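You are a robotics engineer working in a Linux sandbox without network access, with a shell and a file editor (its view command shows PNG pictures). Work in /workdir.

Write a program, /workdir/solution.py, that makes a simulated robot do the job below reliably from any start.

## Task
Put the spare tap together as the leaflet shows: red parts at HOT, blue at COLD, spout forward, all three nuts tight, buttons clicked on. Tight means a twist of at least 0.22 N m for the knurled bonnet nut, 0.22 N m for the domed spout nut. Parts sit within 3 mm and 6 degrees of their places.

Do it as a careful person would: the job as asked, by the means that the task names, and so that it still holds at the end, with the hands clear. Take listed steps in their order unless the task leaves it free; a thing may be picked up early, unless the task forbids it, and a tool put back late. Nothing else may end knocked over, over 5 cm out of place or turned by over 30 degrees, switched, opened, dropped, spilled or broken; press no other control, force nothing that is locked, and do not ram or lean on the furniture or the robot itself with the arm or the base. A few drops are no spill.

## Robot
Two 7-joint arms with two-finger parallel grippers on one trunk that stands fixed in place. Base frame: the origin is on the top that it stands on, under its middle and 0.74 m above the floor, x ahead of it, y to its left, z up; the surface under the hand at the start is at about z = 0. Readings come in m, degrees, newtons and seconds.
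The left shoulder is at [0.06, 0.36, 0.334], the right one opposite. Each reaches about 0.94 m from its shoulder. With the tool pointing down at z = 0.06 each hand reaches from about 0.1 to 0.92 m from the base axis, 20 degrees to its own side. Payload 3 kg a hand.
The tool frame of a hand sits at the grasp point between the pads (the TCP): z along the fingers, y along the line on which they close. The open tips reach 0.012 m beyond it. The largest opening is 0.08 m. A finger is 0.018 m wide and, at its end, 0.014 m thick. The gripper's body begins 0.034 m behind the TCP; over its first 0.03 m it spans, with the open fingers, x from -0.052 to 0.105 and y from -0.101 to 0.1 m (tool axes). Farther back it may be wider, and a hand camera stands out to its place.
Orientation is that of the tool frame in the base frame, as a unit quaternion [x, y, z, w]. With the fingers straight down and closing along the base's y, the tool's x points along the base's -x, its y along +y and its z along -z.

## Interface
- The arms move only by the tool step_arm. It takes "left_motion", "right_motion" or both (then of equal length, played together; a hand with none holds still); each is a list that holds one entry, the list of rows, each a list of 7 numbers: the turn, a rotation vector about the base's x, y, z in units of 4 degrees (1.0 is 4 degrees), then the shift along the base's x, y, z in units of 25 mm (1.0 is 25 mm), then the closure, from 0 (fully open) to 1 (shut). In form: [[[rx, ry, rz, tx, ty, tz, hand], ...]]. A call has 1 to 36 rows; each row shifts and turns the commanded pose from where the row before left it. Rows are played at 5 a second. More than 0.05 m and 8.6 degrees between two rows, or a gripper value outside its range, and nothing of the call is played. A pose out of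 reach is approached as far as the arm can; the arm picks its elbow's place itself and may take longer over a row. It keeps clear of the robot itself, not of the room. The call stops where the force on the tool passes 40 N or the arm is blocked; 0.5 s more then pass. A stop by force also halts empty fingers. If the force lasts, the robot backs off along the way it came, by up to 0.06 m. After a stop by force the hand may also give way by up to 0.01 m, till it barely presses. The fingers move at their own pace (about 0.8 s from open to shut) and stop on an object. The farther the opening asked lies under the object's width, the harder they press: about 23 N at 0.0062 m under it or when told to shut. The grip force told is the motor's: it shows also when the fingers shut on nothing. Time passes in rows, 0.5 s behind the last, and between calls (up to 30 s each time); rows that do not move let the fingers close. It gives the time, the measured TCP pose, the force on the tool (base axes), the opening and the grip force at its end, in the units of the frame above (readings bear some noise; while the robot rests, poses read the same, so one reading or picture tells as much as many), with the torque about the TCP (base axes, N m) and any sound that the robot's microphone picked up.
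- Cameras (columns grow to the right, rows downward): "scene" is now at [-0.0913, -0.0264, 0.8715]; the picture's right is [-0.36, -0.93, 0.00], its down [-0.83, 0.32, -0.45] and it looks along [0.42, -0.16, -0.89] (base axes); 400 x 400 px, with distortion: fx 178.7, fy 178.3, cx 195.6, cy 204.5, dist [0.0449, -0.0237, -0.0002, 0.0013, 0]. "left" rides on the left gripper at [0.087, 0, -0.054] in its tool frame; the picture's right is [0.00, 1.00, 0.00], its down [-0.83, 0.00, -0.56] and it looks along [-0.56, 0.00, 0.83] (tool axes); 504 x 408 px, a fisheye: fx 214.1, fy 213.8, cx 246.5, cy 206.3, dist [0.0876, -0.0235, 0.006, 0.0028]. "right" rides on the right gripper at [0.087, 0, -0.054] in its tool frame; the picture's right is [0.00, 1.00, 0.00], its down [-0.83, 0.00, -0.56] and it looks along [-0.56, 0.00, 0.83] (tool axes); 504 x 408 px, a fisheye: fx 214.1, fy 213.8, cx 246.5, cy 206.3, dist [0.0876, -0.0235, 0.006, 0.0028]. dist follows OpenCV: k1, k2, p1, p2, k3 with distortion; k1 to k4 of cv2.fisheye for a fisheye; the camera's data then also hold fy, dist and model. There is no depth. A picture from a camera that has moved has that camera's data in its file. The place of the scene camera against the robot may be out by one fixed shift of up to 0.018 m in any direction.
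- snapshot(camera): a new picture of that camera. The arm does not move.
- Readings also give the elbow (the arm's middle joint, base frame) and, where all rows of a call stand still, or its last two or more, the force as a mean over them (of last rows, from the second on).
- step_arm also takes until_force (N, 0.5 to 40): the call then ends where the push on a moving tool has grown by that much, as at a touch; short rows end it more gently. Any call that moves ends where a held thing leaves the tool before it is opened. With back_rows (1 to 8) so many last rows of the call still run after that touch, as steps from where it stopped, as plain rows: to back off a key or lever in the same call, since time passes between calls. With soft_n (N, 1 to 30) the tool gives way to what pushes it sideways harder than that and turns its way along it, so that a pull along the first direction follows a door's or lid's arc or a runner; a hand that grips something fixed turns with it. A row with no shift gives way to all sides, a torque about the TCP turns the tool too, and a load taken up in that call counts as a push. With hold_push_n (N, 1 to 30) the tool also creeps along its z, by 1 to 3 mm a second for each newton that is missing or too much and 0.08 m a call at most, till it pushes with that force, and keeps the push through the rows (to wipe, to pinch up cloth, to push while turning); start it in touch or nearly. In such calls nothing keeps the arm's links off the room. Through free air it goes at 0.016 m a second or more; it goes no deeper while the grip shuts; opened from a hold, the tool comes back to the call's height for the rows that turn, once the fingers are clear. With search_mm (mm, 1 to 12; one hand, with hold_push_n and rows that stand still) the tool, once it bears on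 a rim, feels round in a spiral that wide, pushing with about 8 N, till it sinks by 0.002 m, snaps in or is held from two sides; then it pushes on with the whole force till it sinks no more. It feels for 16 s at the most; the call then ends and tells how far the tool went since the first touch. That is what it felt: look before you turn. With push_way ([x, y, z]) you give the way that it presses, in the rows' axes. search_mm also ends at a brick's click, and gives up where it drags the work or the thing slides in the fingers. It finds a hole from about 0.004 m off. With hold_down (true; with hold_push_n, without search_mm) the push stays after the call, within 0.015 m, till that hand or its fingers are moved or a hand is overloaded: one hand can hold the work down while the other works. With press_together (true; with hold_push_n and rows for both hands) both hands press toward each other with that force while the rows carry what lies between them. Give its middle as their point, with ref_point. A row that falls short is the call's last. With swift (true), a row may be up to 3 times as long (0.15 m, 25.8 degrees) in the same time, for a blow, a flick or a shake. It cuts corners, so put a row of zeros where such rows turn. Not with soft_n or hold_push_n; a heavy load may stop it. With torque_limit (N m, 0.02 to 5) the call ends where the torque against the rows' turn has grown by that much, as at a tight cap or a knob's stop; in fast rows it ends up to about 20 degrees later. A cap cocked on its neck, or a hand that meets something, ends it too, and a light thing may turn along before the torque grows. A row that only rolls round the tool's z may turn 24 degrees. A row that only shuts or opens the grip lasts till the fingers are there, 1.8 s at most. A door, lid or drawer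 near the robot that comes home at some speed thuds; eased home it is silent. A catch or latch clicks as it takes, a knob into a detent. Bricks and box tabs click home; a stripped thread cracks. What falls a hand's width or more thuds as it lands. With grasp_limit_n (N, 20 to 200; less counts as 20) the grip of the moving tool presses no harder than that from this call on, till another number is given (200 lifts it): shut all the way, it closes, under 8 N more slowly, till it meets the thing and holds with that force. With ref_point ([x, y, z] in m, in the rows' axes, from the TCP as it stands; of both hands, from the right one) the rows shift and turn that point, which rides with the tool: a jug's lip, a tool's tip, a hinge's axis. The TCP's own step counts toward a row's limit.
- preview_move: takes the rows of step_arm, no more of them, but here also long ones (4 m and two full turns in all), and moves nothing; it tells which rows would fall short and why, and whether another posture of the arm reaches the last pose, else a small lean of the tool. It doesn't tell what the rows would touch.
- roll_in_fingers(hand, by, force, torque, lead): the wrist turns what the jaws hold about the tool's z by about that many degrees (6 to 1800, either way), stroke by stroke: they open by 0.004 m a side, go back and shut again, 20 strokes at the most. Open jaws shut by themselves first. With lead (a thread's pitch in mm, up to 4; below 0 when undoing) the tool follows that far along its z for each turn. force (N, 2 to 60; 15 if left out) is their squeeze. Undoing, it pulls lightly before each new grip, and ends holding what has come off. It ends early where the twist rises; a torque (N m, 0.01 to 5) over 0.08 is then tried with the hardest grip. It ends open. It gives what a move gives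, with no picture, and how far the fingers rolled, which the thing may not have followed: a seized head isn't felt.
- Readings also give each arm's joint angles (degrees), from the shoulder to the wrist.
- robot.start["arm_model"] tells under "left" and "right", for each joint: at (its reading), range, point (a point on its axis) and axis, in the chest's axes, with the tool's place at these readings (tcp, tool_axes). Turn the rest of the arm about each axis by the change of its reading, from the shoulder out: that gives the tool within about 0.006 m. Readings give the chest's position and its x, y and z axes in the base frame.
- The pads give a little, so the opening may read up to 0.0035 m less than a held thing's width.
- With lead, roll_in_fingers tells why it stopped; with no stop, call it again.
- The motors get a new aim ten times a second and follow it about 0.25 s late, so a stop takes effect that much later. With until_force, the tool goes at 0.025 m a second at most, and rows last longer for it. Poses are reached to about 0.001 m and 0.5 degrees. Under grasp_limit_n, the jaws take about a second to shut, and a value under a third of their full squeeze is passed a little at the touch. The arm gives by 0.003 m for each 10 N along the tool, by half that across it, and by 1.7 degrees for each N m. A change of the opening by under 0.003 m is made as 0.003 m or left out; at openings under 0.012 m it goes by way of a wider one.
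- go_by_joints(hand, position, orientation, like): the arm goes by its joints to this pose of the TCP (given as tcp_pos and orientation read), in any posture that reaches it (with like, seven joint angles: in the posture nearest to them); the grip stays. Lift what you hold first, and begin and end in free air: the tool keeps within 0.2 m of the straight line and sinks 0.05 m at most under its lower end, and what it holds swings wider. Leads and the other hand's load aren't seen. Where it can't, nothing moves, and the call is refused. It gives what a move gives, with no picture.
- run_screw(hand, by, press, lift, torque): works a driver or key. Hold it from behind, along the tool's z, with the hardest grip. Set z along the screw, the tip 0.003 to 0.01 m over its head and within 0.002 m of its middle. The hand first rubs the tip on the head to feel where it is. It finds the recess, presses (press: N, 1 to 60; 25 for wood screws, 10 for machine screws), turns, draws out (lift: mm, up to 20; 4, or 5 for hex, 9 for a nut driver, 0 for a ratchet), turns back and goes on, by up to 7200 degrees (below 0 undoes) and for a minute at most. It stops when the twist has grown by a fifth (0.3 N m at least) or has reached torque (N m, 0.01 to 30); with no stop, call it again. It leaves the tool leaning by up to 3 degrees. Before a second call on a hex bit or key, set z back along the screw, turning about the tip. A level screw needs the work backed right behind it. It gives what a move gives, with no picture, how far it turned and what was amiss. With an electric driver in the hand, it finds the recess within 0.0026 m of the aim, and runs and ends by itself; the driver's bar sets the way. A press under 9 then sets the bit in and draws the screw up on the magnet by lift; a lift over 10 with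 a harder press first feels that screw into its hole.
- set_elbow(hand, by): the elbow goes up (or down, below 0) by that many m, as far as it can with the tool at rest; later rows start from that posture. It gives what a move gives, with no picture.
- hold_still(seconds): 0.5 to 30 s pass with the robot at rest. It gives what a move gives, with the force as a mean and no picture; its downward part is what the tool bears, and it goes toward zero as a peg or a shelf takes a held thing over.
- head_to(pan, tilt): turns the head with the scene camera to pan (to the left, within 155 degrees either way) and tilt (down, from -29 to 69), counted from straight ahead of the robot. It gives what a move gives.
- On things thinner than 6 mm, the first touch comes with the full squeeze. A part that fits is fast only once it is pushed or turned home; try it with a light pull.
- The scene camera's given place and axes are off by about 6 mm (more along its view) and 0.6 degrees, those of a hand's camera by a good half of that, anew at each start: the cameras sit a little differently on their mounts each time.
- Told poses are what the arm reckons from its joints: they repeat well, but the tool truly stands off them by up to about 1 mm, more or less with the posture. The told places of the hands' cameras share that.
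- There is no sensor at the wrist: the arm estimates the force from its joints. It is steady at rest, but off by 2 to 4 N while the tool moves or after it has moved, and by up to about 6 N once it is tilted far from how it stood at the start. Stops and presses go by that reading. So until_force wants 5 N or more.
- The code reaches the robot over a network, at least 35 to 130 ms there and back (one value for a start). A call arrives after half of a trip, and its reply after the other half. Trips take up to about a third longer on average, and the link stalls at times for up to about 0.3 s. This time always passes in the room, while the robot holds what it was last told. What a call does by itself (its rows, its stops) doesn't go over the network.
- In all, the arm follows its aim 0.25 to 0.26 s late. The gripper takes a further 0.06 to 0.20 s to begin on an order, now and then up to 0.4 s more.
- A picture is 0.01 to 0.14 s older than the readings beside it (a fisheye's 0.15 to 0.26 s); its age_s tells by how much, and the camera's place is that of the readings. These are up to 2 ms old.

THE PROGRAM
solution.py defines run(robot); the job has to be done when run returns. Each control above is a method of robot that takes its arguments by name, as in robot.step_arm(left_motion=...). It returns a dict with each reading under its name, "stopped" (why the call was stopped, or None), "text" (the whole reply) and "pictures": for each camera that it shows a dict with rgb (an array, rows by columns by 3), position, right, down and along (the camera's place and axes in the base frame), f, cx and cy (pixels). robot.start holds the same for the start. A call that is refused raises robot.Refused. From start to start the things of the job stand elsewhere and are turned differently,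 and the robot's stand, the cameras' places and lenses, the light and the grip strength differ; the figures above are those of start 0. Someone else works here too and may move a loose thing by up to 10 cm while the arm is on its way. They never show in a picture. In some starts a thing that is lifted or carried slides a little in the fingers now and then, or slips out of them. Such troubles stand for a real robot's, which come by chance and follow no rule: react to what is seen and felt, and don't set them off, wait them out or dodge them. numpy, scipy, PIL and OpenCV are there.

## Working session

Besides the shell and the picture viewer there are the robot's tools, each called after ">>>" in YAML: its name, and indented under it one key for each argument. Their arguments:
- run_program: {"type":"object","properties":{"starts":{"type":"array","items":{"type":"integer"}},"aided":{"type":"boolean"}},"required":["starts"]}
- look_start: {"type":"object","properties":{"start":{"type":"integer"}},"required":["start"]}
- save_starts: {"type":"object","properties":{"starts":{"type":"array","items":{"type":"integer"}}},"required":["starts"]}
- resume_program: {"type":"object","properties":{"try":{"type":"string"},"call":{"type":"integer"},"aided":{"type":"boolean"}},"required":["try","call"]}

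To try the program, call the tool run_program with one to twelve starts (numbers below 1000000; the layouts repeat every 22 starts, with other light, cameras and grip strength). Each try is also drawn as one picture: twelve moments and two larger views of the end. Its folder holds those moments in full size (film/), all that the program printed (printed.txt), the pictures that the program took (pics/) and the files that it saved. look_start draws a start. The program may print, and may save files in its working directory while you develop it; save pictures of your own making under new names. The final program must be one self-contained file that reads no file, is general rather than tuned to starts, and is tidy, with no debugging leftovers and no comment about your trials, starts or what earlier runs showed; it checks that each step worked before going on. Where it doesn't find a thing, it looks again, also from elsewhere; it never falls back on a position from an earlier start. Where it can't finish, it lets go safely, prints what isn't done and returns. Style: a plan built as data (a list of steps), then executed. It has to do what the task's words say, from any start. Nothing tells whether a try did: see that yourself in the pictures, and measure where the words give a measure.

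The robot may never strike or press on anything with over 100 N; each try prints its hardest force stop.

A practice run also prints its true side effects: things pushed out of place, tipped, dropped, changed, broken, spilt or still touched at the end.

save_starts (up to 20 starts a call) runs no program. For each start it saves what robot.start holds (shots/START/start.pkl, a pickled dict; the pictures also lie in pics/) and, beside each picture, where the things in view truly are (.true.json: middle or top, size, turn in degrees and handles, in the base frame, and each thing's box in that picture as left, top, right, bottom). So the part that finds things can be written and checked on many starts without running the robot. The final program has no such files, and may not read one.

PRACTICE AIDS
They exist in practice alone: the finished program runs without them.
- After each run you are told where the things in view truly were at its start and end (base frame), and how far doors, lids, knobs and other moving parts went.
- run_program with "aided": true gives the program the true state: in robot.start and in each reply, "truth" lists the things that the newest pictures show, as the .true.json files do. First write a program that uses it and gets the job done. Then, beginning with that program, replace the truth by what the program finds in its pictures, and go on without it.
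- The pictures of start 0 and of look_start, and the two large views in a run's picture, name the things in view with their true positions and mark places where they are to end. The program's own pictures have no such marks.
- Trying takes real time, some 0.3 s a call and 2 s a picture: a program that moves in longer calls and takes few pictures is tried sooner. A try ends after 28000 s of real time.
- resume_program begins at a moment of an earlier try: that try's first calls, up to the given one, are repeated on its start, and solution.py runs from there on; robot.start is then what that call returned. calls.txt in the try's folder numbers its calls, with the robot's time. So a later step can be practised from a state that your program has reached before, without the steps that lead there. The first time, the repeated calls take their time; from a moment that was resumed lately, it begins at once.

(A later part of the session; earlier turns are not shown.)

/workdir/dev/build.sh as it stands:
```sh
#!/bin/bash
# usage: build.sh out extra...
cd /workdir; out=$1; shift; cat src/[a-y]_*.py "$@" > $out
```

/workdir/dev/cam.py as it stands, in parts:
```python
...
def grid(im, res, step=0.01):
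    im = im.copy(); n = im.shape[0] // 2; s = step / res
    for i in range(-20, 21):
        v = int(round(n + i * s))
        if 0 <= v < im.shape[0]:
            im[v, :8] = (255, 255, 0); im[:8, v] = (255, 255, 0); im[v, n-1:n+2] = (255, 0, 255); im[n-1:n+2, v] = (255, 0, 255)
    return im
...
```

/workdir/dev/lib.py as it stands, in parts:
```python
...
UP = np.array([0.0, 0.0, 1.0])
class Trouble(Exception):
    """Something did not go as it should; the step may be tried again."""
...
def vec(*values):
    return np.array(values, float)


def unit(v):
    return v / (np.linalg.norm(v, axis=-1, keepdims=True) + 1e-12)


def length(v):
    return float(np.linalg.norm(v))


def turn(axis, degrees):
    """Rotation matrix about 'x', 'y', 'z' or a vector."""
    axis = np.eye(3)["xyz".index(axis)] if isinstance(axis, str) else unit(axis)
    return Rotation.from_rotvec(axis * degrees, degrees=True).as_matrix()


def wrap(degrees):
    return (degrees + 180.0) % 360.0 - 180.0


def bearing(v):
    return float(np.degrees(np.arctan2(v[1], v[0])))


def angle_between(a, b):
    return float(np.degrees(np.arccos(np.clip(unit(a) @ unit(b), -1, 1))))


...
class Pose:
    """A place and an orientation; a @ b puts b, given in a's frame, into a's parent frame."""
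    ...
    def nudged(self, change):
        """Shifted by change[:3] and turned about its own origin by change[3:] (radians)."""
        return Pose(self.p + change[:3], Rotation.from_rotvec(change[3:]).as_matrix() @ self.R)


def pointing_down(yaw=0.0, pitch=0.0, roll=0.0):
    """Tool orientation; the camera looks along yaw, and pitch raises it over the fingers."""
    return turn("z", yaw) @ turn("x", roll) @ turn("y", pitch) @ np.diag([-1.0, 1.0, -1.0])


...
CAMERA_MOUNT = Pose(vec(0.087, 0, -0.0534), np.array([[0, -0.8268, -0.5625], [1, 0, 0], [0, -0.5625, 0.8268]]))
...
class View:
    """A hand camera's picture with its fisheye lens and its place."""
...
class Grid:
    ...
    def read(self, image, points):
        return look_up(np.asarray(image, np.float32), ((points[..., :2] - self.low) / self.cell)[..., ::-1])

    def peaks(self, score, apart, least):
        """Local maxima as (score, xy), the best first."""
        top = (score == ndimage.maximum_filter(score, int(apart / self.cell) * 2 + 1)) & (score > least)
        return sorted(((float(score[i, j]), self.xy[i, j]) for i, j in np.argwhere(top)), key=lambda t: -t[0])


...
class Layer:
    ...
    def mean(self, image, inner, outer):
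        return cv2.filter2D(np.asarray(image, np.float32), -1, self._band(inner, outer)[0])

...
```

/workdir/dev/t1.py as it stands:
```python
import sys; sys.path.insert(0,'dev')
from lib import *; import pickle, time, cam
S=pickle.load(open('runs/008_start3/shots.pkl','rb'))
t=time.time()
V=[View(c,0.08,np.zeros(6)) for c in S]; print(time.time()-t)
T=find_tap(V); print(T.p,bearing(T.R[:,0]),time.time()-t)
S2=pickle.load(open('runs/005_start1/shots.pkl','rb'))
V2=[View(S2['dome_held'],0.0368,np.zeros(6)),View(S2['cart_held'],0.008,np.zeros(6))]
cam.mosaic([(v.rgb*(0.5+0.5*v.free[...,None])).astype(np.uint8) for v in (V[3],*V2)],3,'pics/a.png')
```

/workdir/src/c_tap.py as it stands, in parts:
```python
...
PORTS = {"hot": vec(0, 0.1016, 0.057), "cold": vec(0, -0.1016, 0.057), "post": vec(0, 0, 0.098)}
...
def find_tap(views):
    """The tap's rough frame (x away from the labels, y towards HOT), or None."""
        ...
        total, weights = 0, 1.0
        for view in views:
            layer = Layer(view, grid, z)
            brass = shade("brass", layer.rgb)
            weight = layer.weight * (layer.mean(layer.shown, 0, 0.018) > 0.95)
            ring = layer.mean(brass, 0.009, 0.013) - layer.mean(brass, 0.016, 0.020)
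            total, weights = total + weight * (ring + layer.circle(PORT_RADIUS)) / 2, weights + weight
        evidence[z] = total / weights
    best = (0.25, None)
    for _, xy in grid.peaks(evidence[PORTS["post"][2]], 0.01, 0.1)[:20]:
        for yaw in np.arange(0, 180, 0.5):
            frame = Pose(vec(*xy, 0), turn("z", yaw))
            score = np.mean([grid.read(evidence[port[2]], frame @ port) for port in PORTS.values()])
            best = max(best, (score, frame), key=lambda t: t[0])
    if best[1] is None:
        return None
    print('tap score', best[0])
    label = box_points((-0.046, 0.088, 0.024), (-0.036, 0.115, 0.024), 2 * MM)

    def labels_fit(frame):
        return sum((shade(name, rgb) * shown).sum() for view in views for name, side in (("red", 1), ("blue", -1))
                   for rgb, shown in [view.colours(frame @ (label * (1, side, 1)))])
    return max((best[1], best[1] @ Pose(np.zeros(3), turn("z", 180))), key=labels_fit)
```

View /workdir/pics/a.png

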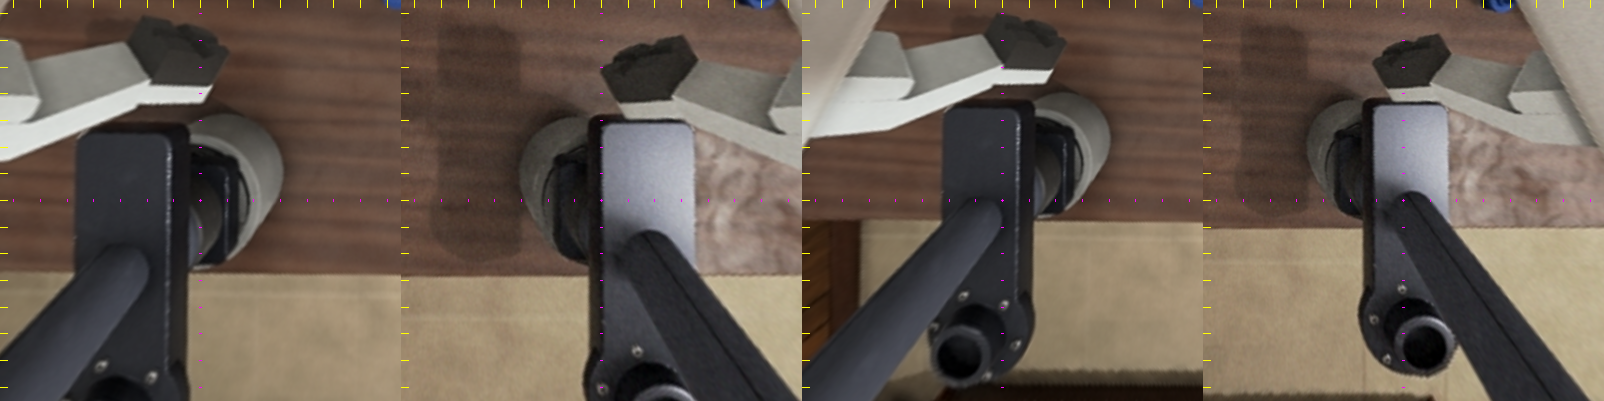

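```bash
cd /workdir; cat > src/g_arm.py <<'EOF'
# ---------------------------------------------------------------- arms

FULL_OPENING = 0.08
WRIST_BACK, WRIST_ASIDE = 0.207, 0.088      # the wrist's centre from the TCP
WRIST_REACH = (0.228, 0.700)                # of the wrist's centre from the shoulder
TRAVEL_HEIGHT = 0.20


class Arm:
    """One arm: its readings, its reach, its moves and its camera."""

    def __init__(self, robot, side):
        self.robot, self.side = robot, side
        self.sign = 1 if side == "left" else -1
        start = robot.start
        self.shoulder = np.array(start["chest position"]) + start["arm_model"][side]["point"][0]
        self.twist_middle = -45.0 * self.sign
        self.correction = np.zeros(6)
        self.closure = 0.0
        self._read(start)

    def _read(self, reply):
        def value(name):
            return np.array(reply[f"{self.side}_{name}"], float)
        self.pose = Pose(value("tcp_pos"), Rotation.from_quat(value("orientation")).as_matrix())
        self.force, self.torque = value("wrist_force"), value("wrist_torque")
        self.opening, self.joints = float(value("opening")), value("joint angles")
        self.reply = reply
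        return reply

    # Poses about the shoulder: azimuth, radius, height, lean (two numbers) and twist.

    def polar(self, pose):
        offset = pose.p - self.shoulder
        azimuth = bearing(offset)
        local = turn("z", -azimuth) @ pose.R @ pointing_down()
        lean = unit(np.cross(UP, local[:, 2])) * angle_between(UP, local[:, 2])
        twist = bearing((Rotation.from_rotvec(-lean, degrees=True).as_matrix() @ local)[:, 0])
        twist = self.twist_middle + wrap(twist - self.twist_middle)
        return vec(azimuth, length(offset[:2]), pose.p[2], lean[0], lean[1], twist)

    def from_polar(self, polar):
        azimuth, radius, height, lean_x, lean_y, twist = polar
        place = self.shoulder * (1, 1, 0) + turn("z", azimuth) @ vec(radius, 0, height)
        lean = Rotation.from_rotvec([lean_x, lean_y, 0], degrees=True).as_matrix()
        return Pose(place, turn("z", azimuth) @ lean @ pointing_down(twist))

    def wrist(self, pose):
        """Where the wrist's centre is when the tool has this pose."""
        along = pose.R[:, 2]
        flange = pose.p - WRIST_BACK * along
        outward = unit((flange - self.shoulder) * (1, 1, 0))
        forearm = unit(outward - 0.6 * UP)
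        aside = unit(np.cross(along, np.cross(UP, outward)) + 2 * np.cross(along, np.cross(forearm, along)) * 0)
        return flange - WRIST_ASIDE * aside * np.sign(aside @ (outward + 0 * forearm) + 0.9 * abs(aside[2]))

    def reaches(self, pose):
        span = length(self.wrist(pose) - self.shoulder)
        return WRIST_REACH[0] < span < WRIST_REACH[1] and abs(self.polar(pose)[5] - self.twist_middle) < 155

    # Moves

    def rows(self, poses):
        rows, last = [], self.pose
        for pose in poses:
            spin = Rotation.from_matrix(pose.R @ last.R.T).as_rotvec(degrees=True)
            rows.append([*map(float, spin / 4), *map(float, (pose.p - last.p) / 0.025), self.closure])
            last = pose
        return rows

    def play(self, poses, **options):
        """Lead the tool through these poses; gives the reason if the move was stopped."""
        for first in range(0, len(poses), 36):
            rows = self.rows(poses[first:first + 36])
            reply = self._read(self.robot.step_arm(**{f"{self.side}_motion": [rows]}, **options))
            if reply["stopped"]:
                return reply["stopped"]
        return None

    @staticmethod
    def straight(start, goal, stride=0.03, swing=7.5):
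        spin = Rotation.from_matrix(goal.R @ start.R.T).as_rotvec()
        count = max(1, int(np.ceil(max(length(goal.p - start.p) / stride, np.degrees(length(spin)) / swing))))
        return [start.nudged(np.concatenate([goal.p - start.p, spin]) * k / count) for k in range(1, count + 1)]

    def arc(self, start, goal):
        """A way round the shoulder that keeps the wrist's twist within its range."""
        a, b = self.polar(start), self.polar(goal)
        change = b - a
        shift = np.hypot(np.radians(change[0]) * max(a[1], b[1]), length(change[1:3]))
        swing = abs(change[0] + change[5]) + length(change[3:5]) + abs(change[0]) * np.radians(length(a[3:5]) + length(b[3:5]))
        count = max(1, int(np.ceil(max(shift / 0.04, swing / 7.8))))
        return [self.from_polar(a + change * k / count) for k in range(1, count + 1)]

    def follow(self, poses):
        stopped = self.play(list(poses) + [poses[-1]])
        if stopped:
            raise Trouble(f"the {self.side} arm was stopped: {stopped}")
        if length(self.pose.p - poses[-1].p) > 0.012:
            raise Trouble(f"the {self.side} arm fell short of its aim")

    def move(self, goal, stride=0.03):
        self.follow(self.straight(self.pose, goal, stride))

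    def swing_to(self, goal):
        self.follow(self.arc(self.pose, goal))

    def set_opening(self, opening, **options):
        self.closure = float(np.clip(1 - opening / FULL_OPENING, 0, 1))
        return self.play([self.pose], **options)

    def rest(self, seconds=0.5):
        return self._read(self.robot.hold_still(seconds=seconds))

    def look(self):
        picture = self.robot.snapshot(camera=self.side)["pictures"][self.side]
        return View(picture, self.opening, self.correction)


def camera_at(place, orientation):
    """The tool's pose that puts its camera at this place."""
    return Pose(place - orientation @ CAMERA_MOUNT.p, orientation)


EOF
python3 - <<'EOF'
import re
s=open('/workdir/src/g_arm.py').read()
a=s.index('        forearm = unit(outward - 0.6'); b=s.index('    def reaches')
s=s[:a]+'''        return flange - WRIST_ASIDE * unit(np.cross(along, np.cross(UP, outward)))

'''+s[b:]
open('/workdir/src/g_arm.py','w').write(s)
s=open('/workdir/src/c_tap.py').read()
a=s.index('    best = (0.25, None)'); b=s.index('    label = box_points')
s=s[:a]+'''    frames = [Pose(vec(*xy, 0), heading) for heading in [turn("z", yaw) for yaw in np.arange(0, 180, 0.5)]
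              for _, xy in grid.peaks(evidence[PORTS["post"][2]], 0.01, 0.1)[:12]]
    if not frames:
        return None
    scores = np.mean([grid.read(evidence[port[2]], np.array([frame @ port for frame in frames]))
                      for port in PORTS.values()], axis=0)
    if scores.max() < 0.3:
        return None
    best = frames[int(scores.argmax())]
'''+s[b:]
s=s.replace('''    frames = [Pose(vec(*xy, 0), heading) for heading in [turn("z", yaw) for yaw in np.arange(0, 180, 0.5)]
              for _, xy in grid.peaks(evidence[PORTS["post"][2]], 0.01, 0.1)[:12]]''','''    headings = [turn("z", yaw) for yaw in np.arange(0, 180, 0.5)]
    posts = grid.peaks(evidence[PORTS["post"][2]], 0.01, 0.1)[:12]
    frames = [Pose(vec(*xy, 0), heading) for _, xy in posts for heading in headings]''')
s=s.replace('(best[1], best[1] @','(best, best @')
open('/workdir/src/c_tap.py','w').write(s)
EOF
cat > dev/collect.py <<'EOF'
import pickle
def run(robot):
    L, R = Arm(robot, 'left'), Arm(robot, 'right')
    shots = []; truth = {}
    def note(T):
        for t in T or []: truth[(t['name'], tuple(t['centre']))] = t
    note(robot.start['truth'])
    def snap(A, tag, **kw):
        r = robot.snapshot(camera=A.side); c = r['pictures'][A.side]; note(r.get('truth'))
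        c.update(p=A.pose.p, R=A.pose.R, q=A.joints, side=A.side, opening=A.opening, tag=tag, **kw); shots.append(c)
        return c
    def park(A):
        A.move(Pose(A.pose.p * (1, 1, 0) + (0, 0, max(A.pose.p[2], 0.3)), A.pose.R))
        A.swing_to(A.from_polar((55 * A.sign, 0.42, 0.36, 0, 0, 0)))
    def view(A, x, y, yaw, pitch):
        A.swing_to(camera_at(vec(x, y, 0.30), pointing_down(yaw, pitch))); snap(A, 'survey')
    def calib(A):
        for tw in (-90, 0, 90, 180):
            p = tap @ vec(0, 0, 0.19)
            P = Pose(p, pointing_down(bearing(p - A.shoulder) - A.sign * tw))
            while not A.reaches(P): P = P + unit((A.shoulder - p) * (1, 1, 0)) * 0.01
            A.swing_to(P); A.rest(); snap(A, 'calib')
    def close(A, t):
        c = np.array(t['centre']); az = bearing(c - A.shoulder)
        for pitch in (15, 0, 30, -15):
            P = camera_at(vec(c[0], c[1], 0.2), pointing_down(az, pitch))
            if pitch <= 0: P = P + turn('z', az) @ vec(-0.04, 0, 0)
            if A.reaches(P) and P.p[0] < 0.58 and not (P.p[0] < 0.16 and abs(P.p[1]) < 0.15): break
        else: return False
        A.swing_to(P); snap(A, 'close', name=t['name'], centre=c); return True
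    for A in (L, R): A.move(A.pose + UP * (0.36 - A.pose.p[2]))
    park(L)
    for v in ((0.2, -0.58, -40, 30), (0.42, -0.54, -10, 20), (0.46, -0.36, 0, 20), (0.26, -0.36, 0, 32), (0.15, -0.16, 60, 30), (0.3, -0.16, 20, 25), (0.47, -0.16, 10, 20), (0.46, 0.04, 20, 20)):
        view(R, *v)
    tap = find_tap([View(c, 0.08, np.zeros(6)) for c in shots]); print('tap', tap.p, bearing(tap.R[:, 0]))
    calib(R)
    sp = [t for t in truth.values() if t['name'] == 'swivel spout'][0]; c = np.array(sp['centre'])
    for dx, dy in ((0.0, 0), (0.03, 0.09), (0.03, -0.09), (0.1, 0)):
        p = vec(c[0] + dx, c[1] + dy, 0.21)
        P = camera_at(p, pointing_down(bearing(p - R.shoulder), 30))
        while not R.reaches(P): P = P + unit((p - R.shoulder) * (1, 1, 0)) * 0.01
        R.swing_to(P); snap(R, 'spout')
    todo = sorted([t for t in truth.values() if t['size'][1] < 0.05 and t['name'].split()[-1] in ('seat', 'cartridge', 'knob', 'diverter', 'ring', 'nut', 'button') and t['size'][0] < 0.05], key=lambda t: t['centre'][1])
    rest = [t for t in todo if not (t['centre'][1] < 0.0 and close(R, t))]
    park(R)
    for v in ((0.46, 0.2, 0, 20), (0.28, 0.2, -20, 30), (0.13, 0.12, -60, 30), (0.29, 0.02, -30, 25)):
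        view(L, *v)
    calib(L)
    for t in rest:
        if t['centre'][1] > -0.2: close(L, t)
    pickle.dump(dict(shots=shots, truth=list(truth.values()), tap=(tap.p, tap.R)), open('data.pkl', 'wb'))
EOF
dev/build.sh dev/lib.py; python3 dev/t1.py; dev/build.sh solution.py dev/collect.py
```

```text
0.9625670909881592
[ 0.44  -0.202  0.   ] 0.0 6.609378099441528
```

>>> run_program:
  starts: [11,4]
  aided: true

```text
start 11: the program crashed; ended at 131 s after 85 calls; force stops 0; side effects: none; picture: runs/009_start11/film.png
truly, at the start (base frame, m): rubber valve seat middle [0.434, -0.147, 0.006], turned -47.0 degrees; red cartridge middle [0.156, -0.242, 0.03], turned -147.0 degrees; acrylic knob middle [0.342, -0.374, 0.016], turned -34.0 degrees; rubber valve seat middle [0.305, -0.247, 0.006], turned 49.0 degrees; blue cartridge middle [0.132, -0.188, 0.03], turned -69.0 degrees; acrylic knob middle [0.536, -0.096, 0.016], turned 73.0 degrees; spray diverter middle [0.391, -0.225, 0.017], turned 127.0 degrees; nylon bearing ring middle [0.19, -0.463, 0.004], turned -129.0 degrees; nylon bearing ring middle [0.364, -0.512, 0.004], turned -110.0 degrees; swivel spout middle [0.243, -0.549, 0.016], turned 96.0 degrees; knurled bonnet nut middle [0.278, -0.146, 0.008], turned 12.0 degrees; red index button middle [0.271, -0.496, 0.005], turned 12.0 degrees; knurled bonnet nut middle [0.203, -0.081, 0.008], turned -50.0 degrees; blue index button middle [0.296, -0.554, 0.005], turned -151.0 degrees; domed spout nut middle [0.426, 0.013, 0.013], turned -149.0 degrees; tap leaflet middle [0.6, -0.396, 0.133], turned -87.0 degrees
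truly, at the end (base frame, m): rubber valve seat middle [0.434, -0.147, 0.006], turned -47.0 degrees; red cartridge middle [0.156, -0.242, 0.03], turned -147.0 degrees; acrylic knob middle [0.342, -0.374, 0.016], turned -34.0 degrees; rubber valve seat middle [0.305, -0.247, 0.006], turned 49.0 degrees; acrylic knob middle [0.536, -0.096, 0.016], turned 73.0 degrees; spray diverter middle [0.391, -0.225, 0.017], turned 127.0 degrees; nylon bearing ring middle [0.19, -0.463, 0.004], turned -129.0 degrees; nylon bearing ring middle [0.364, -0.512, 0.004], turned -110.0 degrees; swivel spout middle [0.243, -0.549, 0.016], turned 96.0 degrees; knurled bonnet nut middle [0.278, -0.146, 0.008], turned 12.0 degrees; red index button middle [0.271, -0.496, 0.005], turned 12.0 degrees; knurled bonnet nut middle [0.203, -0.081, 0.008], turned -50.0 degrees; blue index button middle [0.296, -0.554, 0.005], turned -151.0 degrees; domed spout nut middle [0.426, 0.013, 0.013], turned -149.0 degrees; cartridge holder middle [0.25, -0.27, 0.007], turned -90.0 degrees; knurled thumb nut middle [0.24, 0.01, 0.005], turned -90.0 degrees
tap [ 0.442 -0.4    0.   ] 0.0
Traceback (most recent call last):
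  File "solution.py", line 459, in run
    if t['centre'][1] > -0.2: close(L, t)
                              ~~~~~^^^^^^
  File "solution.py", line 439, in close
    A.swing_to(P); snap(A, 'close', name=t['name'], centre=c); return True
    ~~~~~~~~~~^^^
  File "solution.py", line 391, in swing_to
    self.follow(self.arc(self.pose, goal))
    ~~~~~~~~~~~^^^^^^^^^^^^^^^^^^^^^^^^^^^
  File "solution.py", line 385, in follow
    raise Trouble(f"the {self.side} arm fell short of its aim")
<run_path>.Trouble: the left arm fell short of its aim

start 4: the program ran to its end; ended at 124 s after 85 calls; force stops 0; side effects: none; picture: runs/009_start4/film.png
truly, at the start (base frame, m): rubber valve seat middle [0.394, 0.085, 0.006], turned 125.0 degrees; red cartridge middle [0.441, 0.133, 0.03], turned 166.0 degrees; acrylic knob middle [0.357, 0.016, 0.016], turned 153.0 degrees; blue cartridge middle [0.441, 0.246, 0.03], turned -59.0 degrees; acrylic knob middle [0.092, 0.022, 0.016], turned 121.0 degrees; spray diverter middle [0.449, 0.043, 0.017], turned -118.0 degrees; nylon bearing ring middle [0.173, -0.15, 0.004], turned -20.0 degrees; nylon bearing ring middle [0.333, -0.123, 0.004], turned -70.0 degrees; swivel spout middle [0.318, -0.424, 0.045], turned -114.0 degrees; knurled bonnet nut middle [0.175, 0.035, 0.008], turned -161.0 degrees; red index button middle [0.314, -0.174, 0.005], turned 18.0 degrees; knurled bonnet nut middle [0.33, 0.122, 0.008], turned 10.0 degrees; blue index button middle [0.204, -0.206, 0.005], turned 54.0 degrees; domed spout nut middle [0.563, 0.109, 0.013], turned 54.0 degrees; tap leaflet middle [0.613, -0.174, 0.133], turned -89.0 degrees; spout rest middle [0.334, -0.389, 0.023], turned -81.0 degrees
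truly, at the end (base frame, m): rubber valve seat middle [0.394, 0.085, 0.006], turned 125.0 degrees; red cartridge middle [0.441, 0.133, 0.03], turned 166.0 degrees; acrylic knob middle [0.357, 0.016, 0.016], turned 153.0 degrees; blue cartridge middle [0.441, 0.246, 0.03], turned -59.0 degrees; acrylic knob middle [0.092, 0.022, 0.016], turned 121.0 degrees; spray diverter middle [0.449, 0.043, 0.017], turned -118.0 degrees; nylon bearing ring middle [0.173, -0.15, 0.004], turned -20.0 degrees; nylon bearing ring middle [0.333, -0.123, 0.004], turned -70.0 degrees; swivel spout middle [0.318, -0.424, 0.045], turned -114.0 degrees; knurled bonnet nut middle [0.175, 0.035, 0.008], turned -161.0 degrees; knurled bonnet nut middle [0.33, 0.122, 0.008], turned 10.0 degrees; domed spout nut middle [0.563, 0.109, 0.013], turned 54.0 degrees; micro switch block middle [0.435, 0.32, 0.012], turned -90.0 degrees; bearing bridge middle [0.34, 0.3, 0.004], turned -90.0 degrees; blue cooling fan middle [0.435, 0.4, 0.006], turned -90.0 degrees; can opener leaflet middle [0.629, 0.44, 0.133], turned -90.0 degrees
tap [ 0.438 -0.15   0.   ] 0.0
```

```bash
cd /workdir; python3 - <<'EOF'
s=open('dev/collect.py').read()
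s=s.replace("        A.swing_to(P); snap(A, 'close', name=t['name'], centre=c); return True","""        try: A.swing_to(P)
        except Trouble as e:
            open('short.txt', 'a').write(f"{e} {P.p} {A.pose.p} {A.joints} {A.polar(P)} {length(A.wrist(P) - A.shoulder)} {A.reply['text'][:300]}\\n")
        snap(A, 'close', name=t['name'], centre=c); return True""")
s=s.replace("; print('tap', tap.p, bearing(tap.R[:, 0]))","")
open('dev/collect.py','w').write(s)
EOF
dev/build.sh solution.py dev/collect.py
```

```text
(no output)
```

>>> run_program:
  starts: [11,1,3,8,10,17,7,13]
  aided: true

```text
start 11: the program ran to its end; ended at 136 s after 90 calls; force stops 0; side effects: none; picture: runs/010_start11/film.png
truly, at the start (base frame, m): rubber valve seat middle [0.434, -0.147, 0.006], turned -47.0 degrees; red cartridge middle [0.156, -0.242, 0.03], turned -147.0 degrees; acrylic knob middle [0.342, -0.374, 0.016], turned -34.0 degrees; rubber valve seat middle [0.305, -0.247, 0.006], turned 49.0 degrees; blue cartridge middle [0.132, -0.188, 0.03], turned -69.0 degrees; acrylic knob middle [0.536, -0.096, 0.016], turned 73.0 degrees; spray diverter middle [0.391, -0.225, 0.017], turned 127.0 degrees; nylon bearing ring middle [0.19, -0.463, 0.004], turned -129.0 degrees; nylon bearing ring middle [0.364, -0.512, 0.004], turned -110.0 degrees; swivel spout middle [0.243, -0.549, 0.016], turned 96.0 degrees; knurled bonnet nut middle [0.278, -0.146, 0.008], turned 12.0 degrees; red index button middle [0.271, -0.496, 0.005], turned 12.0 degrees; knurled bonnet nut middle [0.203, -0.081, 0.008], turned -50.0 degrees; blue index button middle [0.296, -0.554, 0.005], turned -151.0 degrees; domed spout nut middle [0.426, 0.013, 0.013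], turned -149.0 degrees; tap leaflet middle [0.6, -0.396, 0.133], turned -87.0 degrees
truly, at the end (base frame, m): rubber valve seat middle [0.434, -0.147, 0.006], turned -47.0 degrees; red cartridge middle [0.156, -0.242, 0.03], turned -147.0 degrees; acrylic knob middle [0.342, -0.374, 0.016], turned -34.0 degrees; rubber valve seat middle [0.305, -0.247, 0.006], turned 49.0 degrees; blue cartridge middle [0.132, -0.188, 0.03], turned -69.0 degrees; acrylic knob middle [0.536, -0.096, 0.016], turned 73.0 degrees; spray diverter middle [0.391, -0.225, 0.017], turned 127.0 degrees; nylon bearing ring middle [0.19, -0.463, 0.004], turned -129.0 degrees; nylon bearing ring middle [0.364, -0.512, 0.004], turned -110.0 degrees; swivel spout middle [0.243, -0.549, 0.016], turned 96.0 degrees; knurled bonnet nut middle [0.278, -0.146, 0.008], turned 12.0 degrees; red index button middle [0.271, -0.496, 0.005], turned 12.0 degrees; knurled bonnet nut middle [0.203, -0.081, 0.008], turned -50.0 degrees; blue index button middle [0.296, -0.554, 0.005], turned -151.0 degrees; domed spout nut middle [0.426, 0.013, 0.013], turned -149.0 degrees; micro switch block middle [0.435, 0.07, 0.012], turned -90.0 degrees

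start 1: the program ran to its end; ended at 127 s after 88 calls; force stops 0; side effects: none; picture: runs/010_start1/film.png
truly, at the start (base frame, m): rubber valve seat middle [0.314, -0.313, 0.006], turned 6.0 degrees; red cartridge middle [0.44, 0.117, 0.03], turned 144.0 degrees; acrylic knob middle [0.212, 0.067, 0.016], turned -176.0 degrees; rubber valve seat middle [0.228, -0.234, 0.006], turned -4.0 degrees; blue cartridge middle [0.309, -0.07, 0.03], turned 24.0 degrees; acrylic knob middle [0.424, 0.013, 0.016], turned 65.0 degrees; spray diverter middle [0.337, -0.209, 0.017], turned -21.0 degrees; nylon bearing ring middle [0.122, -0.071, 0.004], turned 136.0 degrees; nylon bearing ring middle [0.255, -0.283, 0.004], turned -2.0 degrees; swivel spout middle [0.379, -0.444, 0.025], turned -31.0 degrees; knurled bonnet nut middle [0.274, 0.067, 0.008], turned -108.0 degrees; red index button middle [0.36, -0.308, 0.005], turned -75.0 degrees; knurled bonnet nut middle [0.315, 0.167, 0.008], turned 53.0 degrees; blue index button middle [0.317, -0.256, 0.005], turned -40.0 degrees; domed spout nut middle [0.338, 0.003, 0.013], turned -110.0 degrees; tap leaflet middle [0.626, -0.21, 0.133], turned -89.0 degrees
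truly, at the end (base frame, m): rubber valve seat middle [0.314, -0.313, 0.006], turned 6.0 degrees; red cartridge middle [0.44, 0.117, 0.03], turned 144.0 degrees; acrylic knob middle [0.212, 0.067, 0.016], turned -176.0 degrees; rubber valve seat middle [0.228, -0.234, 0.006], turned -4.0 degrees; blue cartridge middle [0.309, -0.07, 0.03], turned 24.0 degrees; acrylic knob middle [0.424, 0.013, 0.016], turned 65.0 degrees; spray diverter middle [0.337, -0.209, 0.017], turned -21.0 degrees; nylon bearing ring middle [0.122, -0.071, 0.004], turned 136.0 degrees; nylon bearing ring middle [0.255, -0.283, 0.004], turned -2.0 degrees; swivel spout middle [0.379, -0.444, 0.025], turned -31.0 degrees; knurled bonnet nut middle [0.274, 0.067, 0.008], turned -108.0 degrees; red index button middle [0.36, -0.308, 0.005], turned -75.0 degrees; knurled bonnet nut middle [0.315, 0.167, 0.008], turned 53.0 degrees; blue index button middle [0.317, -0.256, 0.005], turned -40.0 degrees; domed spout nut middle [0.338, 0.003, 0.013], turned -110.0 degrees; bearing bridge middle [0.34, 0.25, 0.004], turned -90.0 degrees

start 3: the program ran to its end; ended at 139 s after 91 calls; force stops 0; side effects: none; picture: runs/010_start3/film.png
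truly, at the start (base frame, m): rubber valve seat middle [0.145, -0.204, 0.006], turned 130.0 degrees; red cartridge middle [0.533, 0.041, 0.03], turned 92.0 degrees; acrylic knob middle [0.261, 0.09, 0.016], turned 122.0 degrees; rubber valve seat middle [0.495, -0.181, 0.006], turned -117.0 degrees; blue cartridge middle [0.154, -0.146, 0.03], turned 101.0 degrees; acrylic knob middle [0.318, 0.194, 0.016], turned -153.0 degrees; spray diverter middle [0.382, -0.217, 0.017], turned 11.0 degrees; nylon bearing ring middle [0.21, -0.293, 0.004], turned -109.0 degrees; nylon bearing ring middle [0.274, -0.192, 0.004], turned 124.0 degrees; swivel spout middle [0.32, -0.458, 0.033], turned 43.0 degrees; knurled bonnet nut middle [0.329, -0.012, 0.008], turned -72.0 degrees; red index button middle [0.344, -0.201, 0.005], turned 70.0 degrees; knurled bonnet nut middle [0.403, 0.134, 0.008], turned -163.0 degrees; blue index button middle [0.345, -0.27, 0.005], turned 30.0 degrees; domed spout nut middle [0.371, 0.067, 0.013], turned -111.0 degrees; tap leaflet middle [0.625, -0.207, 0.133], turned -89.0 degrees
truly, at the end (base frame, m): rubber valve seat middle [0.145, -0.204, 0.006], turned 130.0 degrees; red cartridge middle [0.533, 0.041, 0.03], turned 92.0 degrees; acrylic knob middle [0.261, 0.09, 0.016], turned 122.0 degrees; rubber valve seat middle [0.495, -0.181, 0.006], turned -117.0 degrees; blue cartridge middle [0.154, -0.146, 0.03], turned 101.0 degrees; acrylic knob middle [0.318, 0.194, 0.016], turned -153.0 degrees; spray diverter middle [0.382, -0.217, 0.017], turned 11.0 degrees; nylon bearing ring middle [0.21, -0.293, 0.004], turned -109.0 degrees; nylon bearing ring middle [0.274, -0.192, 0.004], turned 124.0 degrees; swivel spout middle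 [0.32, -0.458, 0.033], turned 43.0 degrees; knurled bonnet nut middle [0.329, -0.012, 0.008], turned -72.0 degrees; red index button middle [0.344, -0.201, 0.005], turned 70.0 degrees; knurled bonnet nut middle [0.403, 0.134, 0.008], turned -163.0 degrees; blue index button middle [0.345, -0.27, 0.005], turned 30.0 degrees; domed spout nut middle [0.371, 0.067, 0.013], turned -111.0 degrees; bearing bridge middle [0.34, 0.25, 0.004], turned -90.0 degrees

start 8: the program ran to its end; ended at 126 s after 84 calls; force stops 0; side effects: none; picture: runs/010_start8/film.png
truly, at the start (base frame, m): rubber valve seat middle [0.501, -0.313, 0.006], turned 126.0 degrees; red cartridge middle [0.103, 0.109, 0.03], turned -172.0 degrees; acrylic knob middle [0.29, 0.224, 0.016], turned -84.0 degrees; rubber valve seat middle [0.196, -0.295, 0.006], turned -162.0 degrees; blue cartridge middle [0.218, 0.132, 0.03], turned 32.0 degrees; acrylic knob middle [0.551, 0.167, 0.016], turned 78.0 degrees; spray diverter middle [0.195, -0.136, 0.017], turned -71.0 degrees; nylon bearing ring middle [0.301, -0.179, 0.004], turned -119.0 degrees; nylon bearing ring middle [0.178, -0.074, 0.004], turned 88.0 degrees; swivel spout middle [0.346, -0.378, 0.025], turned -152.0 degrees; knurled bonnet nut middle [0.319, 0.015, 0.008], turned 4.0 degrees; red index button middle [0.265, -0.259, 0.005], turned -24.0 degrees; knurled bonnet nut middle [0.318, 0.131, 0.008], turned -89.0 degrees; blue index button middle [0.335, -0.253, 0.005], turned 29.0 degrees; domed spout nut middle [0.407, 0.073, 0.013], turned -124.0 degrees; tap leaflet middle [0.633, -0.103, 0.133], turned -90.0 degrees
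truly, at the end (base frame, m): rubber valve seat middle [0.501, -0.313, 0.006], turned 126.0 degrees; red cartridge middle [0.103, 0.109, 0.03], turned -172.0 degrees; acrylic knob middle [0.29, 0.224, 0.016], turned -84.0 degrees; rubber valve seat middle [0.196, -0.295, 0.006], turned -162.0 degrees; blue cartridge middle [0.218, 0.132, 0.03], turned 32.0 degrees; acrylic knob middle [0.551, 0.167, 0.016], turned 78.0 degrees; spray diverter middle [0.195, -0.136, 0.017], turned -71.0 degrees; nylon bearing ring middle [0.301, -0.179, 0.004], turned -119.0 degrees; nylon bearing ring middle [0.178, -0.074, 0.004], turned 88.0 degrees; swivel spout middle [0.346, -0.378, 0.025], turned -152.0 degrees; knurled bonnet nut middle [0.319, 0.015, 0.008], turned 4.0 degrees; red index button middle [0.265, -0.259, 0.005], turned -24.0 degrees; knurled bonnet nut middle [0.318, 0.131, 0.008], turned -89.0 degrees; blue index button middle [0.335, -0.253, 0.005], turned 29.0 degrees; domed spout nut middle [0.407, 0.073, 0.013], turned -124.0 degrees; bearing bridge middle [0.34, 0.3, 0.004], turned -90.0 degrees

start 10: the program ran to its end; ended at 130 s after 88 calls; force stops 0; side effects: none; picture: runs/010_start10/film.png
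truly, at the start (base frame, m): rubber valve seat middle [0.445, -0.007, 0.006], turned 133.0 degrees; red cartridge middle [0.291, -0.215, 0.03], turned 122.0 degrees; acrylic knob middle [0.326, -0.052, 0.016], turned -61.0 degrees; rubber valve seat middle [0.291, -0.324, 0.006], turned 58.0 degrees; blue cartridge middle [0.311, 0.168, 0.03], turned 94.0 degrees; acrylic knob middle [0.215, -0.216, 0.016], turned 112.0 degrees; spray diverter middle [0.47, 0.108, 0.017], turned 38.0 degrees; nylon bearing ring middle [0.195, -0.377, 0.004], turned 180.0 degrees; nylon bearing ring middle [0.223, -0.299, 0.004], turned 22.0 degrees; swivel spout middle [0.344, -0.345, 0.016], turned -97.0 degrees; knurled bonnet nut middle [0.059, -0.124, 0.008], turned 117.0 degrees; red index button middle [0.332, -0.148, 0.005], turned 145.0 degrees; knurled bonnet nut middle [0.272, 0.08, 0.008], turned 20.0 degrees; blue index button middle [0.342, -0.277, 0.005], turned -83.0 degrees; domed spout nut middle [0.362, 0.057, 0.013], turned 135.0 degrees; tap leaflet middle [0.632, -0.236, 0.133], turned -89.0 degrees
truly, at the end (base frame, m): rubber valve seat middle [0.445, -0.007, 0.006], turned 133.0 degrees; red cartridge middle [0.291, -0.215, 0.03], turned 122.0 degrees; acrylic knob middle [0.326, -0.052, 0.016], turned -61.0 degrees; rubber valve seat middle [0.291, -0.324, 0.006], turned 58.0 degrees; blue cartridge middle [0.311, 0.168, 0.03], turned 94.0 degrees; acrylic knob middle [0.215, -0.216, 0.016], turned 112.0 degrees; spray diverter middle [0.47, 0.108, 0.017], turned 38.0 degrees; nylon bearing ring middle [0.195, -0.377, 0.004], turned 180.0 degrees; nylon bearing ring middle [0.223, -0.299, 0.004], turned 22.0 degrees; swivel spout middle [0.344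, -0.345, 0.016], turned -97.0 degrees; knurled bonnet nut middle [0.059, -0.124, 0.008], turned 117.0 degrees; red index button middle [0.332, -0.148, 0.005], turned 145.0 degrees; knurled bonnet nut middle [0.272, 0.08, 0.008], turned 20.0 degrees; blue index button middle [0.342, -0.277, 0.005], turned -83.0 degrees; domed spout nut middle [0.362, 0.057, 0.013], turned 135.0 degrees; bearing bridge middle [0.34, 0.25, 0.004], turned -90.0 degrees

start 17: the program ran to its end; ended at 126 s after 84 calls; force stops 0; side effects: none; picture: runs/010_start17/film.png
truly, at the start (base frame, m): rubber valve seat middle [0.281, 0.051, 0.006], turned 156.0 degrees; acrylic knob middle [0.226, -0.197, 0.016], turned 94.0 degrees; rubber valve seat middle [0.506, 0.175, 0.006], turned -154.0 degrees; blue cartridge middle [0.214, 0.217, 0.03], turned 163.0 degrees; acrylic knob middle [0.375, 0.118, 0.016], turned 114.0 degrees; spray diverter middle [0.176, 0.096, 0.017], turned 128.0 degrees; nylon bearing ring middle [0.107, -0.237, 0.004], turned 3.0 degrees; nylon bearing ring middle [0.261, -0.099, 0.004], turned 76.0 degrees; swivel spout middle [0.278, -0.357, 0.032], turned -29.0 degrees; knurled bonnet nut middle [0.3, 0.165, 0.008], turned 50.0 degrees; red index button middle [0.306, -0.165, 0.005], turned -55.0 degrees; knurled bonnet nut middle [0.34, 0.039, 0.008], turned -114.0 degrees; blue index button middle [0.3, -0.269, 0.005], turned -175.0 degrees; domed spout nut middle [0.576, 0.112, 0.013], turned 1.0 degrees; tap leaflet middle [0.564, -0.156, 0.133], turned -87.0 degrees; can opener leaflet middle [0.579, 0.44, 0.133], turned -90.0 degrees
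truly, at the end (base frame, m): rubber valve seat middle [0.281, 0.051, 0.006], turned 156.0 degrees; red cartridge middle [0.086, 0.064, 0.03], turned 103.0 degrees; acrylic knob middle [0.226, -0.197, 0.016], turned 94.0 degrees; blue cartridge middle [0.214, 0.217, 0.03], turned 163.0 degrees; acrylic knob middle [0.375, 0.118, 0.016], turned 114.0 degrees; spray diverter middle [0.176, 0.096, 0.017], turned 128.0 degrees; nylon bearing ring middle [0.107, -0.237, 0.004], turned 3.0 degrees; nylon bearing ring middle [0.261, -0.099, 0.004], turned 76.0 degrees; swivel spout middle [0.278, -0.357, 0.032], turned -29.0 degrees; knurled bonnet nut middle [0.3, 0.165, 0.008], turned 50.0 degrees; knurled bonnet nut middle [0.34, 0.039, 0.008], turned -114.0 degrees; domed spout nut middle [0.576, 0.112, 0.013], turned 1.0 degrees; knurled thumb nut middle [0.19, 0.26, 0.005], turned -90.0 degrees; bearing bridge middle [0.29, 0.3, 0.004], turned -90.0 degrees; knurled thumb nut middle [0.19, 0.31, 0.005], turned -90.0 degrees; micro switch block middle [0.385, 0.32, 0.012], turned -90.0 degrees

start 7: the program ran to its end; ended at 128 s after 90 calls; force stops 0; side effects: none; picture: runs/010_start7/film.png
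truly, at the start (base frame, m): rubber valve seat middle [0.283, 0.109, 0.006], turned 93.0 degrees; red cartridge middle [0.11, -0.142, 0.03], turned 47.0 degrees; acrylic knob middle [0.321, 0.18, 0.016], turned 14.0 degrees; rubber valve seat middle [0.347, -0.151, 0.006], turned 78.0 degrees; blue cartridge middle [0.215, 0.059, 0.03], turned -149.0 degrees; acrylic knob middle [0.322, 0.055, 0.016], turned 109.0 degrees; spray diverter middle [0.34, -0.118, 0.017], turned 91.0 degrees; nylon bearing ring middle [0.244, -0.206, 0.004], turned 109.0 degrees; nylon bearing ring middle [0.312, -0.224, 0.004], turned 94.0 degrees; swivel spout middle [0.253, -0.364, 0.03], turned 48.0 degrees; knurled bonnet nut middle [0.144, 0.095, 0.008], turned -17.0 degrees; red index button middle [0.303, -0.311, 0.005], turned -55.0 degrees; knurled bonnet nut middle [0.447, 0.031, 0.008], turned -125.0 degrees; blue index button middle [0.359, -0.379, 0.005], turned -126.0 degrees; domed spout nut middle [0.458, 0.115, 0.013], turned 27.0 degrees; tap leaflet middle [0.609, -0.153, 0.133], turned -93.0 degrees
truly, at the end (base frame, m): rubber valve seat middle [0.283, 0.109, 0.006], turned 93.0 degrees; red cartridge middle [0.11, -0.142, 0.03], turned 47.0 degrees; acrylic knob middle [0.321, 0.18, 0.016], turned 14.0 degrees; rubber valve seat middle [0.347, -0.151, 0.006], turned 78.0 degrees; blue cartridge middle [0.215, 0.059, 0.03], turned -149.0 degrees; acrylic knob middle [0.322, 0.055, 0.016], turned 109.0 degrees; spray diverter middle [0.34, -0.118, 0.017], turned 91.0 degrees; nylon bearing ring middle [0.244, -0.206, 0.004], turned 109.0 degrees; nylon bearing ring middle [0.312, -0.224, 0.004], turned 94.0 degrees; swivel spout middle [0.253, -0.364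, 0.03], turned 48.0 degrees; knurled bonnet nut middle [0.144, 0.095, 0.008], turned -17.0 degrees; red index button middle [0.303, -0.311, 0.005], turned -55.0 degrees; knurled bonnet nut middle [0.447, 0.031, 0.008], turned -125.0 degrees; blue index button middle [0.359, -0.379, 0.005], turned -126.0 degrees; domed spout nut middle [0.458, 0.115, 0.013], turned 27.0 degrees; bearing bridge middle [0.34, 0.25, 0.004], turned -90.0 degrees

start 13: the program ran to its end; ended at 132 s after 84 calls; force stops 0; side effects: none; picture: runs/010_start13/film.png
truly, at the start (base frame, m): rubber valve seat middle [0.469, 0.042, 0.006], turned 37.0 degrees; red cartridge middle [0.146, -0.22, 0.03], turned -28.0 degrees; acrylic knob middle [0.392, 0.036, 0.016], turned -90.0 degrees; blue cartridge middle [0.169, 0.026, 0.03], turned 51.0 degrees; acrylic knob middle [0.234, 0.074, 0.016], turned 110.0 degrees; spray diverter middle [0.341, -0.022, 0.017], turned -141.0 degrees; nylon bearing ring middle [0.139, -0.039, 0.004], turned -77.0 degrees; nylon bearing ring middle [0.203, -0.208, 0.004], turned 71.0 degrees; swivel spout middle [0.233, -0.406, 0.027], turned -9.0 degrees; knurled bonnet nut middle [0.115, 0.086, 0.008], turned -7.0 degrees; red index button middle [0.337, -0.299, 0.005], turned -4.0 degrees; knurled bonnet nut middle [0.309, 0.042, 0.008], turned -34.0 degrees; blue index button middle [0.379, -0.284, 0.005], turned 66.0 degrees; domed spout nut middle [0.505, 0.097, 0.013], turned 119.0 degrees; tap leaflet middle [0.625, -0.187, 0.133], turned -90.0 degrees; spout rest middle [0.288, -0.432, 0.023], turned -92.0 degrees
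truly, at the end (base frame, m): rubber valve seat middle [0.469, 0.042, 0.006], turned 37.0 degrees; red cartridge middle [0.146, -0.22, 0.03], turned -28.0 degrees; acrylic knob middle [0.392, 0.036, 0.016], turned -90.0 degrees; blue cartridge middle [0.169, 0.026, 0.03], turned 51.0 degrees; acrylic knob middle [0.234, 0.074, 0.016], turned 110.0 degrees; spray diverter middle [0.341, -0.022, 0.017], turned -141.0 degrees; nylon bearing ring middle [0.139, -0.039, 0.004], turned -77.0 degrees; nylon bearing ring middle [0.203, -0.208, 0.004], turned 71.0 degrees; swivel spout middle [0.233, -0.406, 0.027], turned -9.0 degrees; knurled bonnet nut middle [0.115, 0.086, 0.008], turned -7.0 degrees; red index button middle [0.337, -0.299, 0.005], turned -4.0 degrees; knurled bonnet nut middle [0.309, 0.042, 0.008], turned -34.0 degrees; blue index button middle [0.379, -0.284, 0.005], turned 66.0 degrees; domed spout nut middle [0.505, 0.097, 0.013], turned 119.0 degrees; tap leaflet middle [0.625, -0.187, 0.133], turned -90.0 degrees; micro switch block middle [0.435, 0.27, 0.012], turned -90.0 degrees
```

```bash
cd /workdir; cat runs/010*/short.txt; ls runs/010*/data.pkl
```

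```text
the left arm fell short of its aim [ 0.05882591 -0.19421439  0.1259023 ] [ 0.1684 -0.2216  0.1462] [ 40.4  34.5  43.1 108.2 -26.8  59.  -39.2] [-9.01420554e+01  5.54216097e-01  1.25902304e-01 -1.12065033e-18
  1.50000000e+01  0.00000000e+00] 0.5229946942403396 time_s: 119.8
left_tcp_pos: [0.1684, -0.2216, 0.1462]
left_orientation: [0.924, 0.372, 0.018, -0.086]
left_wrist_force: [-0.3, -0.1, -0.7]
left_wrist_torque: [-0.12, -0.21, 0.12]
left_opening: 0.08
left_gripper_force: 0.1
left_joint angles: [40.4, 34.5, 43.1, 108.2, -26.8, 59.0, -39.2]
left_elbow: [
the left arm fell short of its aim [ 0.14113418 -0.25761794  0.1259023 ] [ 0.2116 -0.2915  0.1451] [ 27.5  82.2  85.9  82.6 -76.4  96.  -19.7] [-8.25252393e+01  6.22911281e-01  1.25902304e-01 -1.19567976e-16
  1.50000000e+01  0.00000000e+00] 0.5916661314444437 time_s: 131.2
left_tcp_pos: [0.2116, -0.2915, 0.1451]
left_orientation: [0.9, 0.425, 0.023, -0.089]
left_wrist_force: [1.4, -2.5, 0.2]
left_wrist_torque: [0.28, 0.29, 0.19]
left_opening: 0.08
left_gripper_force: 0.1
left_joint angles: [27.5, 82.2, 85.9, 82.6, -76.4, 96.0, -19.7]
left_elbow: [0.3, 0.
the left arm fell short of its aim [ 0.11695905 -0.2118689   0.1259023 ] [ 0.1801 -0.2247  0.1395] [ 30.   45.3  56.2 104.3 -39.3  66.7 -14. ] [-8.43120087e+01  5.74698505e-01  1.25902304e-01  6.06894200e-17
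  1.50000000e+01  0.00000000e+00] 0.5434693931137367 time_s: 114.0
left_tcp_pos: [0.1801, -0.2247, 0.1395]
left_orientation: [0.848, 0.521, 0.034, -0.097]
left_wrist_force: [-1.4, -0.9, 1.1]
left_wrist_torque: [0.06, -0.17, -0.08]
left_opening: 0.0799
left_gripper_force: 0.1
left_joint angles: [30.0, 45.3, 56.2, 104.3, -39.3, 66.7, -14.0]
left_elbow: 
runs/010_start1/data.pkl
runs/010_start10/data.pkl
runs/010_start11/data.pkl
runs/010_start13/data.pkl
runs/010_start17/data.pkl
runs/010_start3/data.pkl
runs/010_start7/data.pkl
runs/010_start8/data.pkl
```

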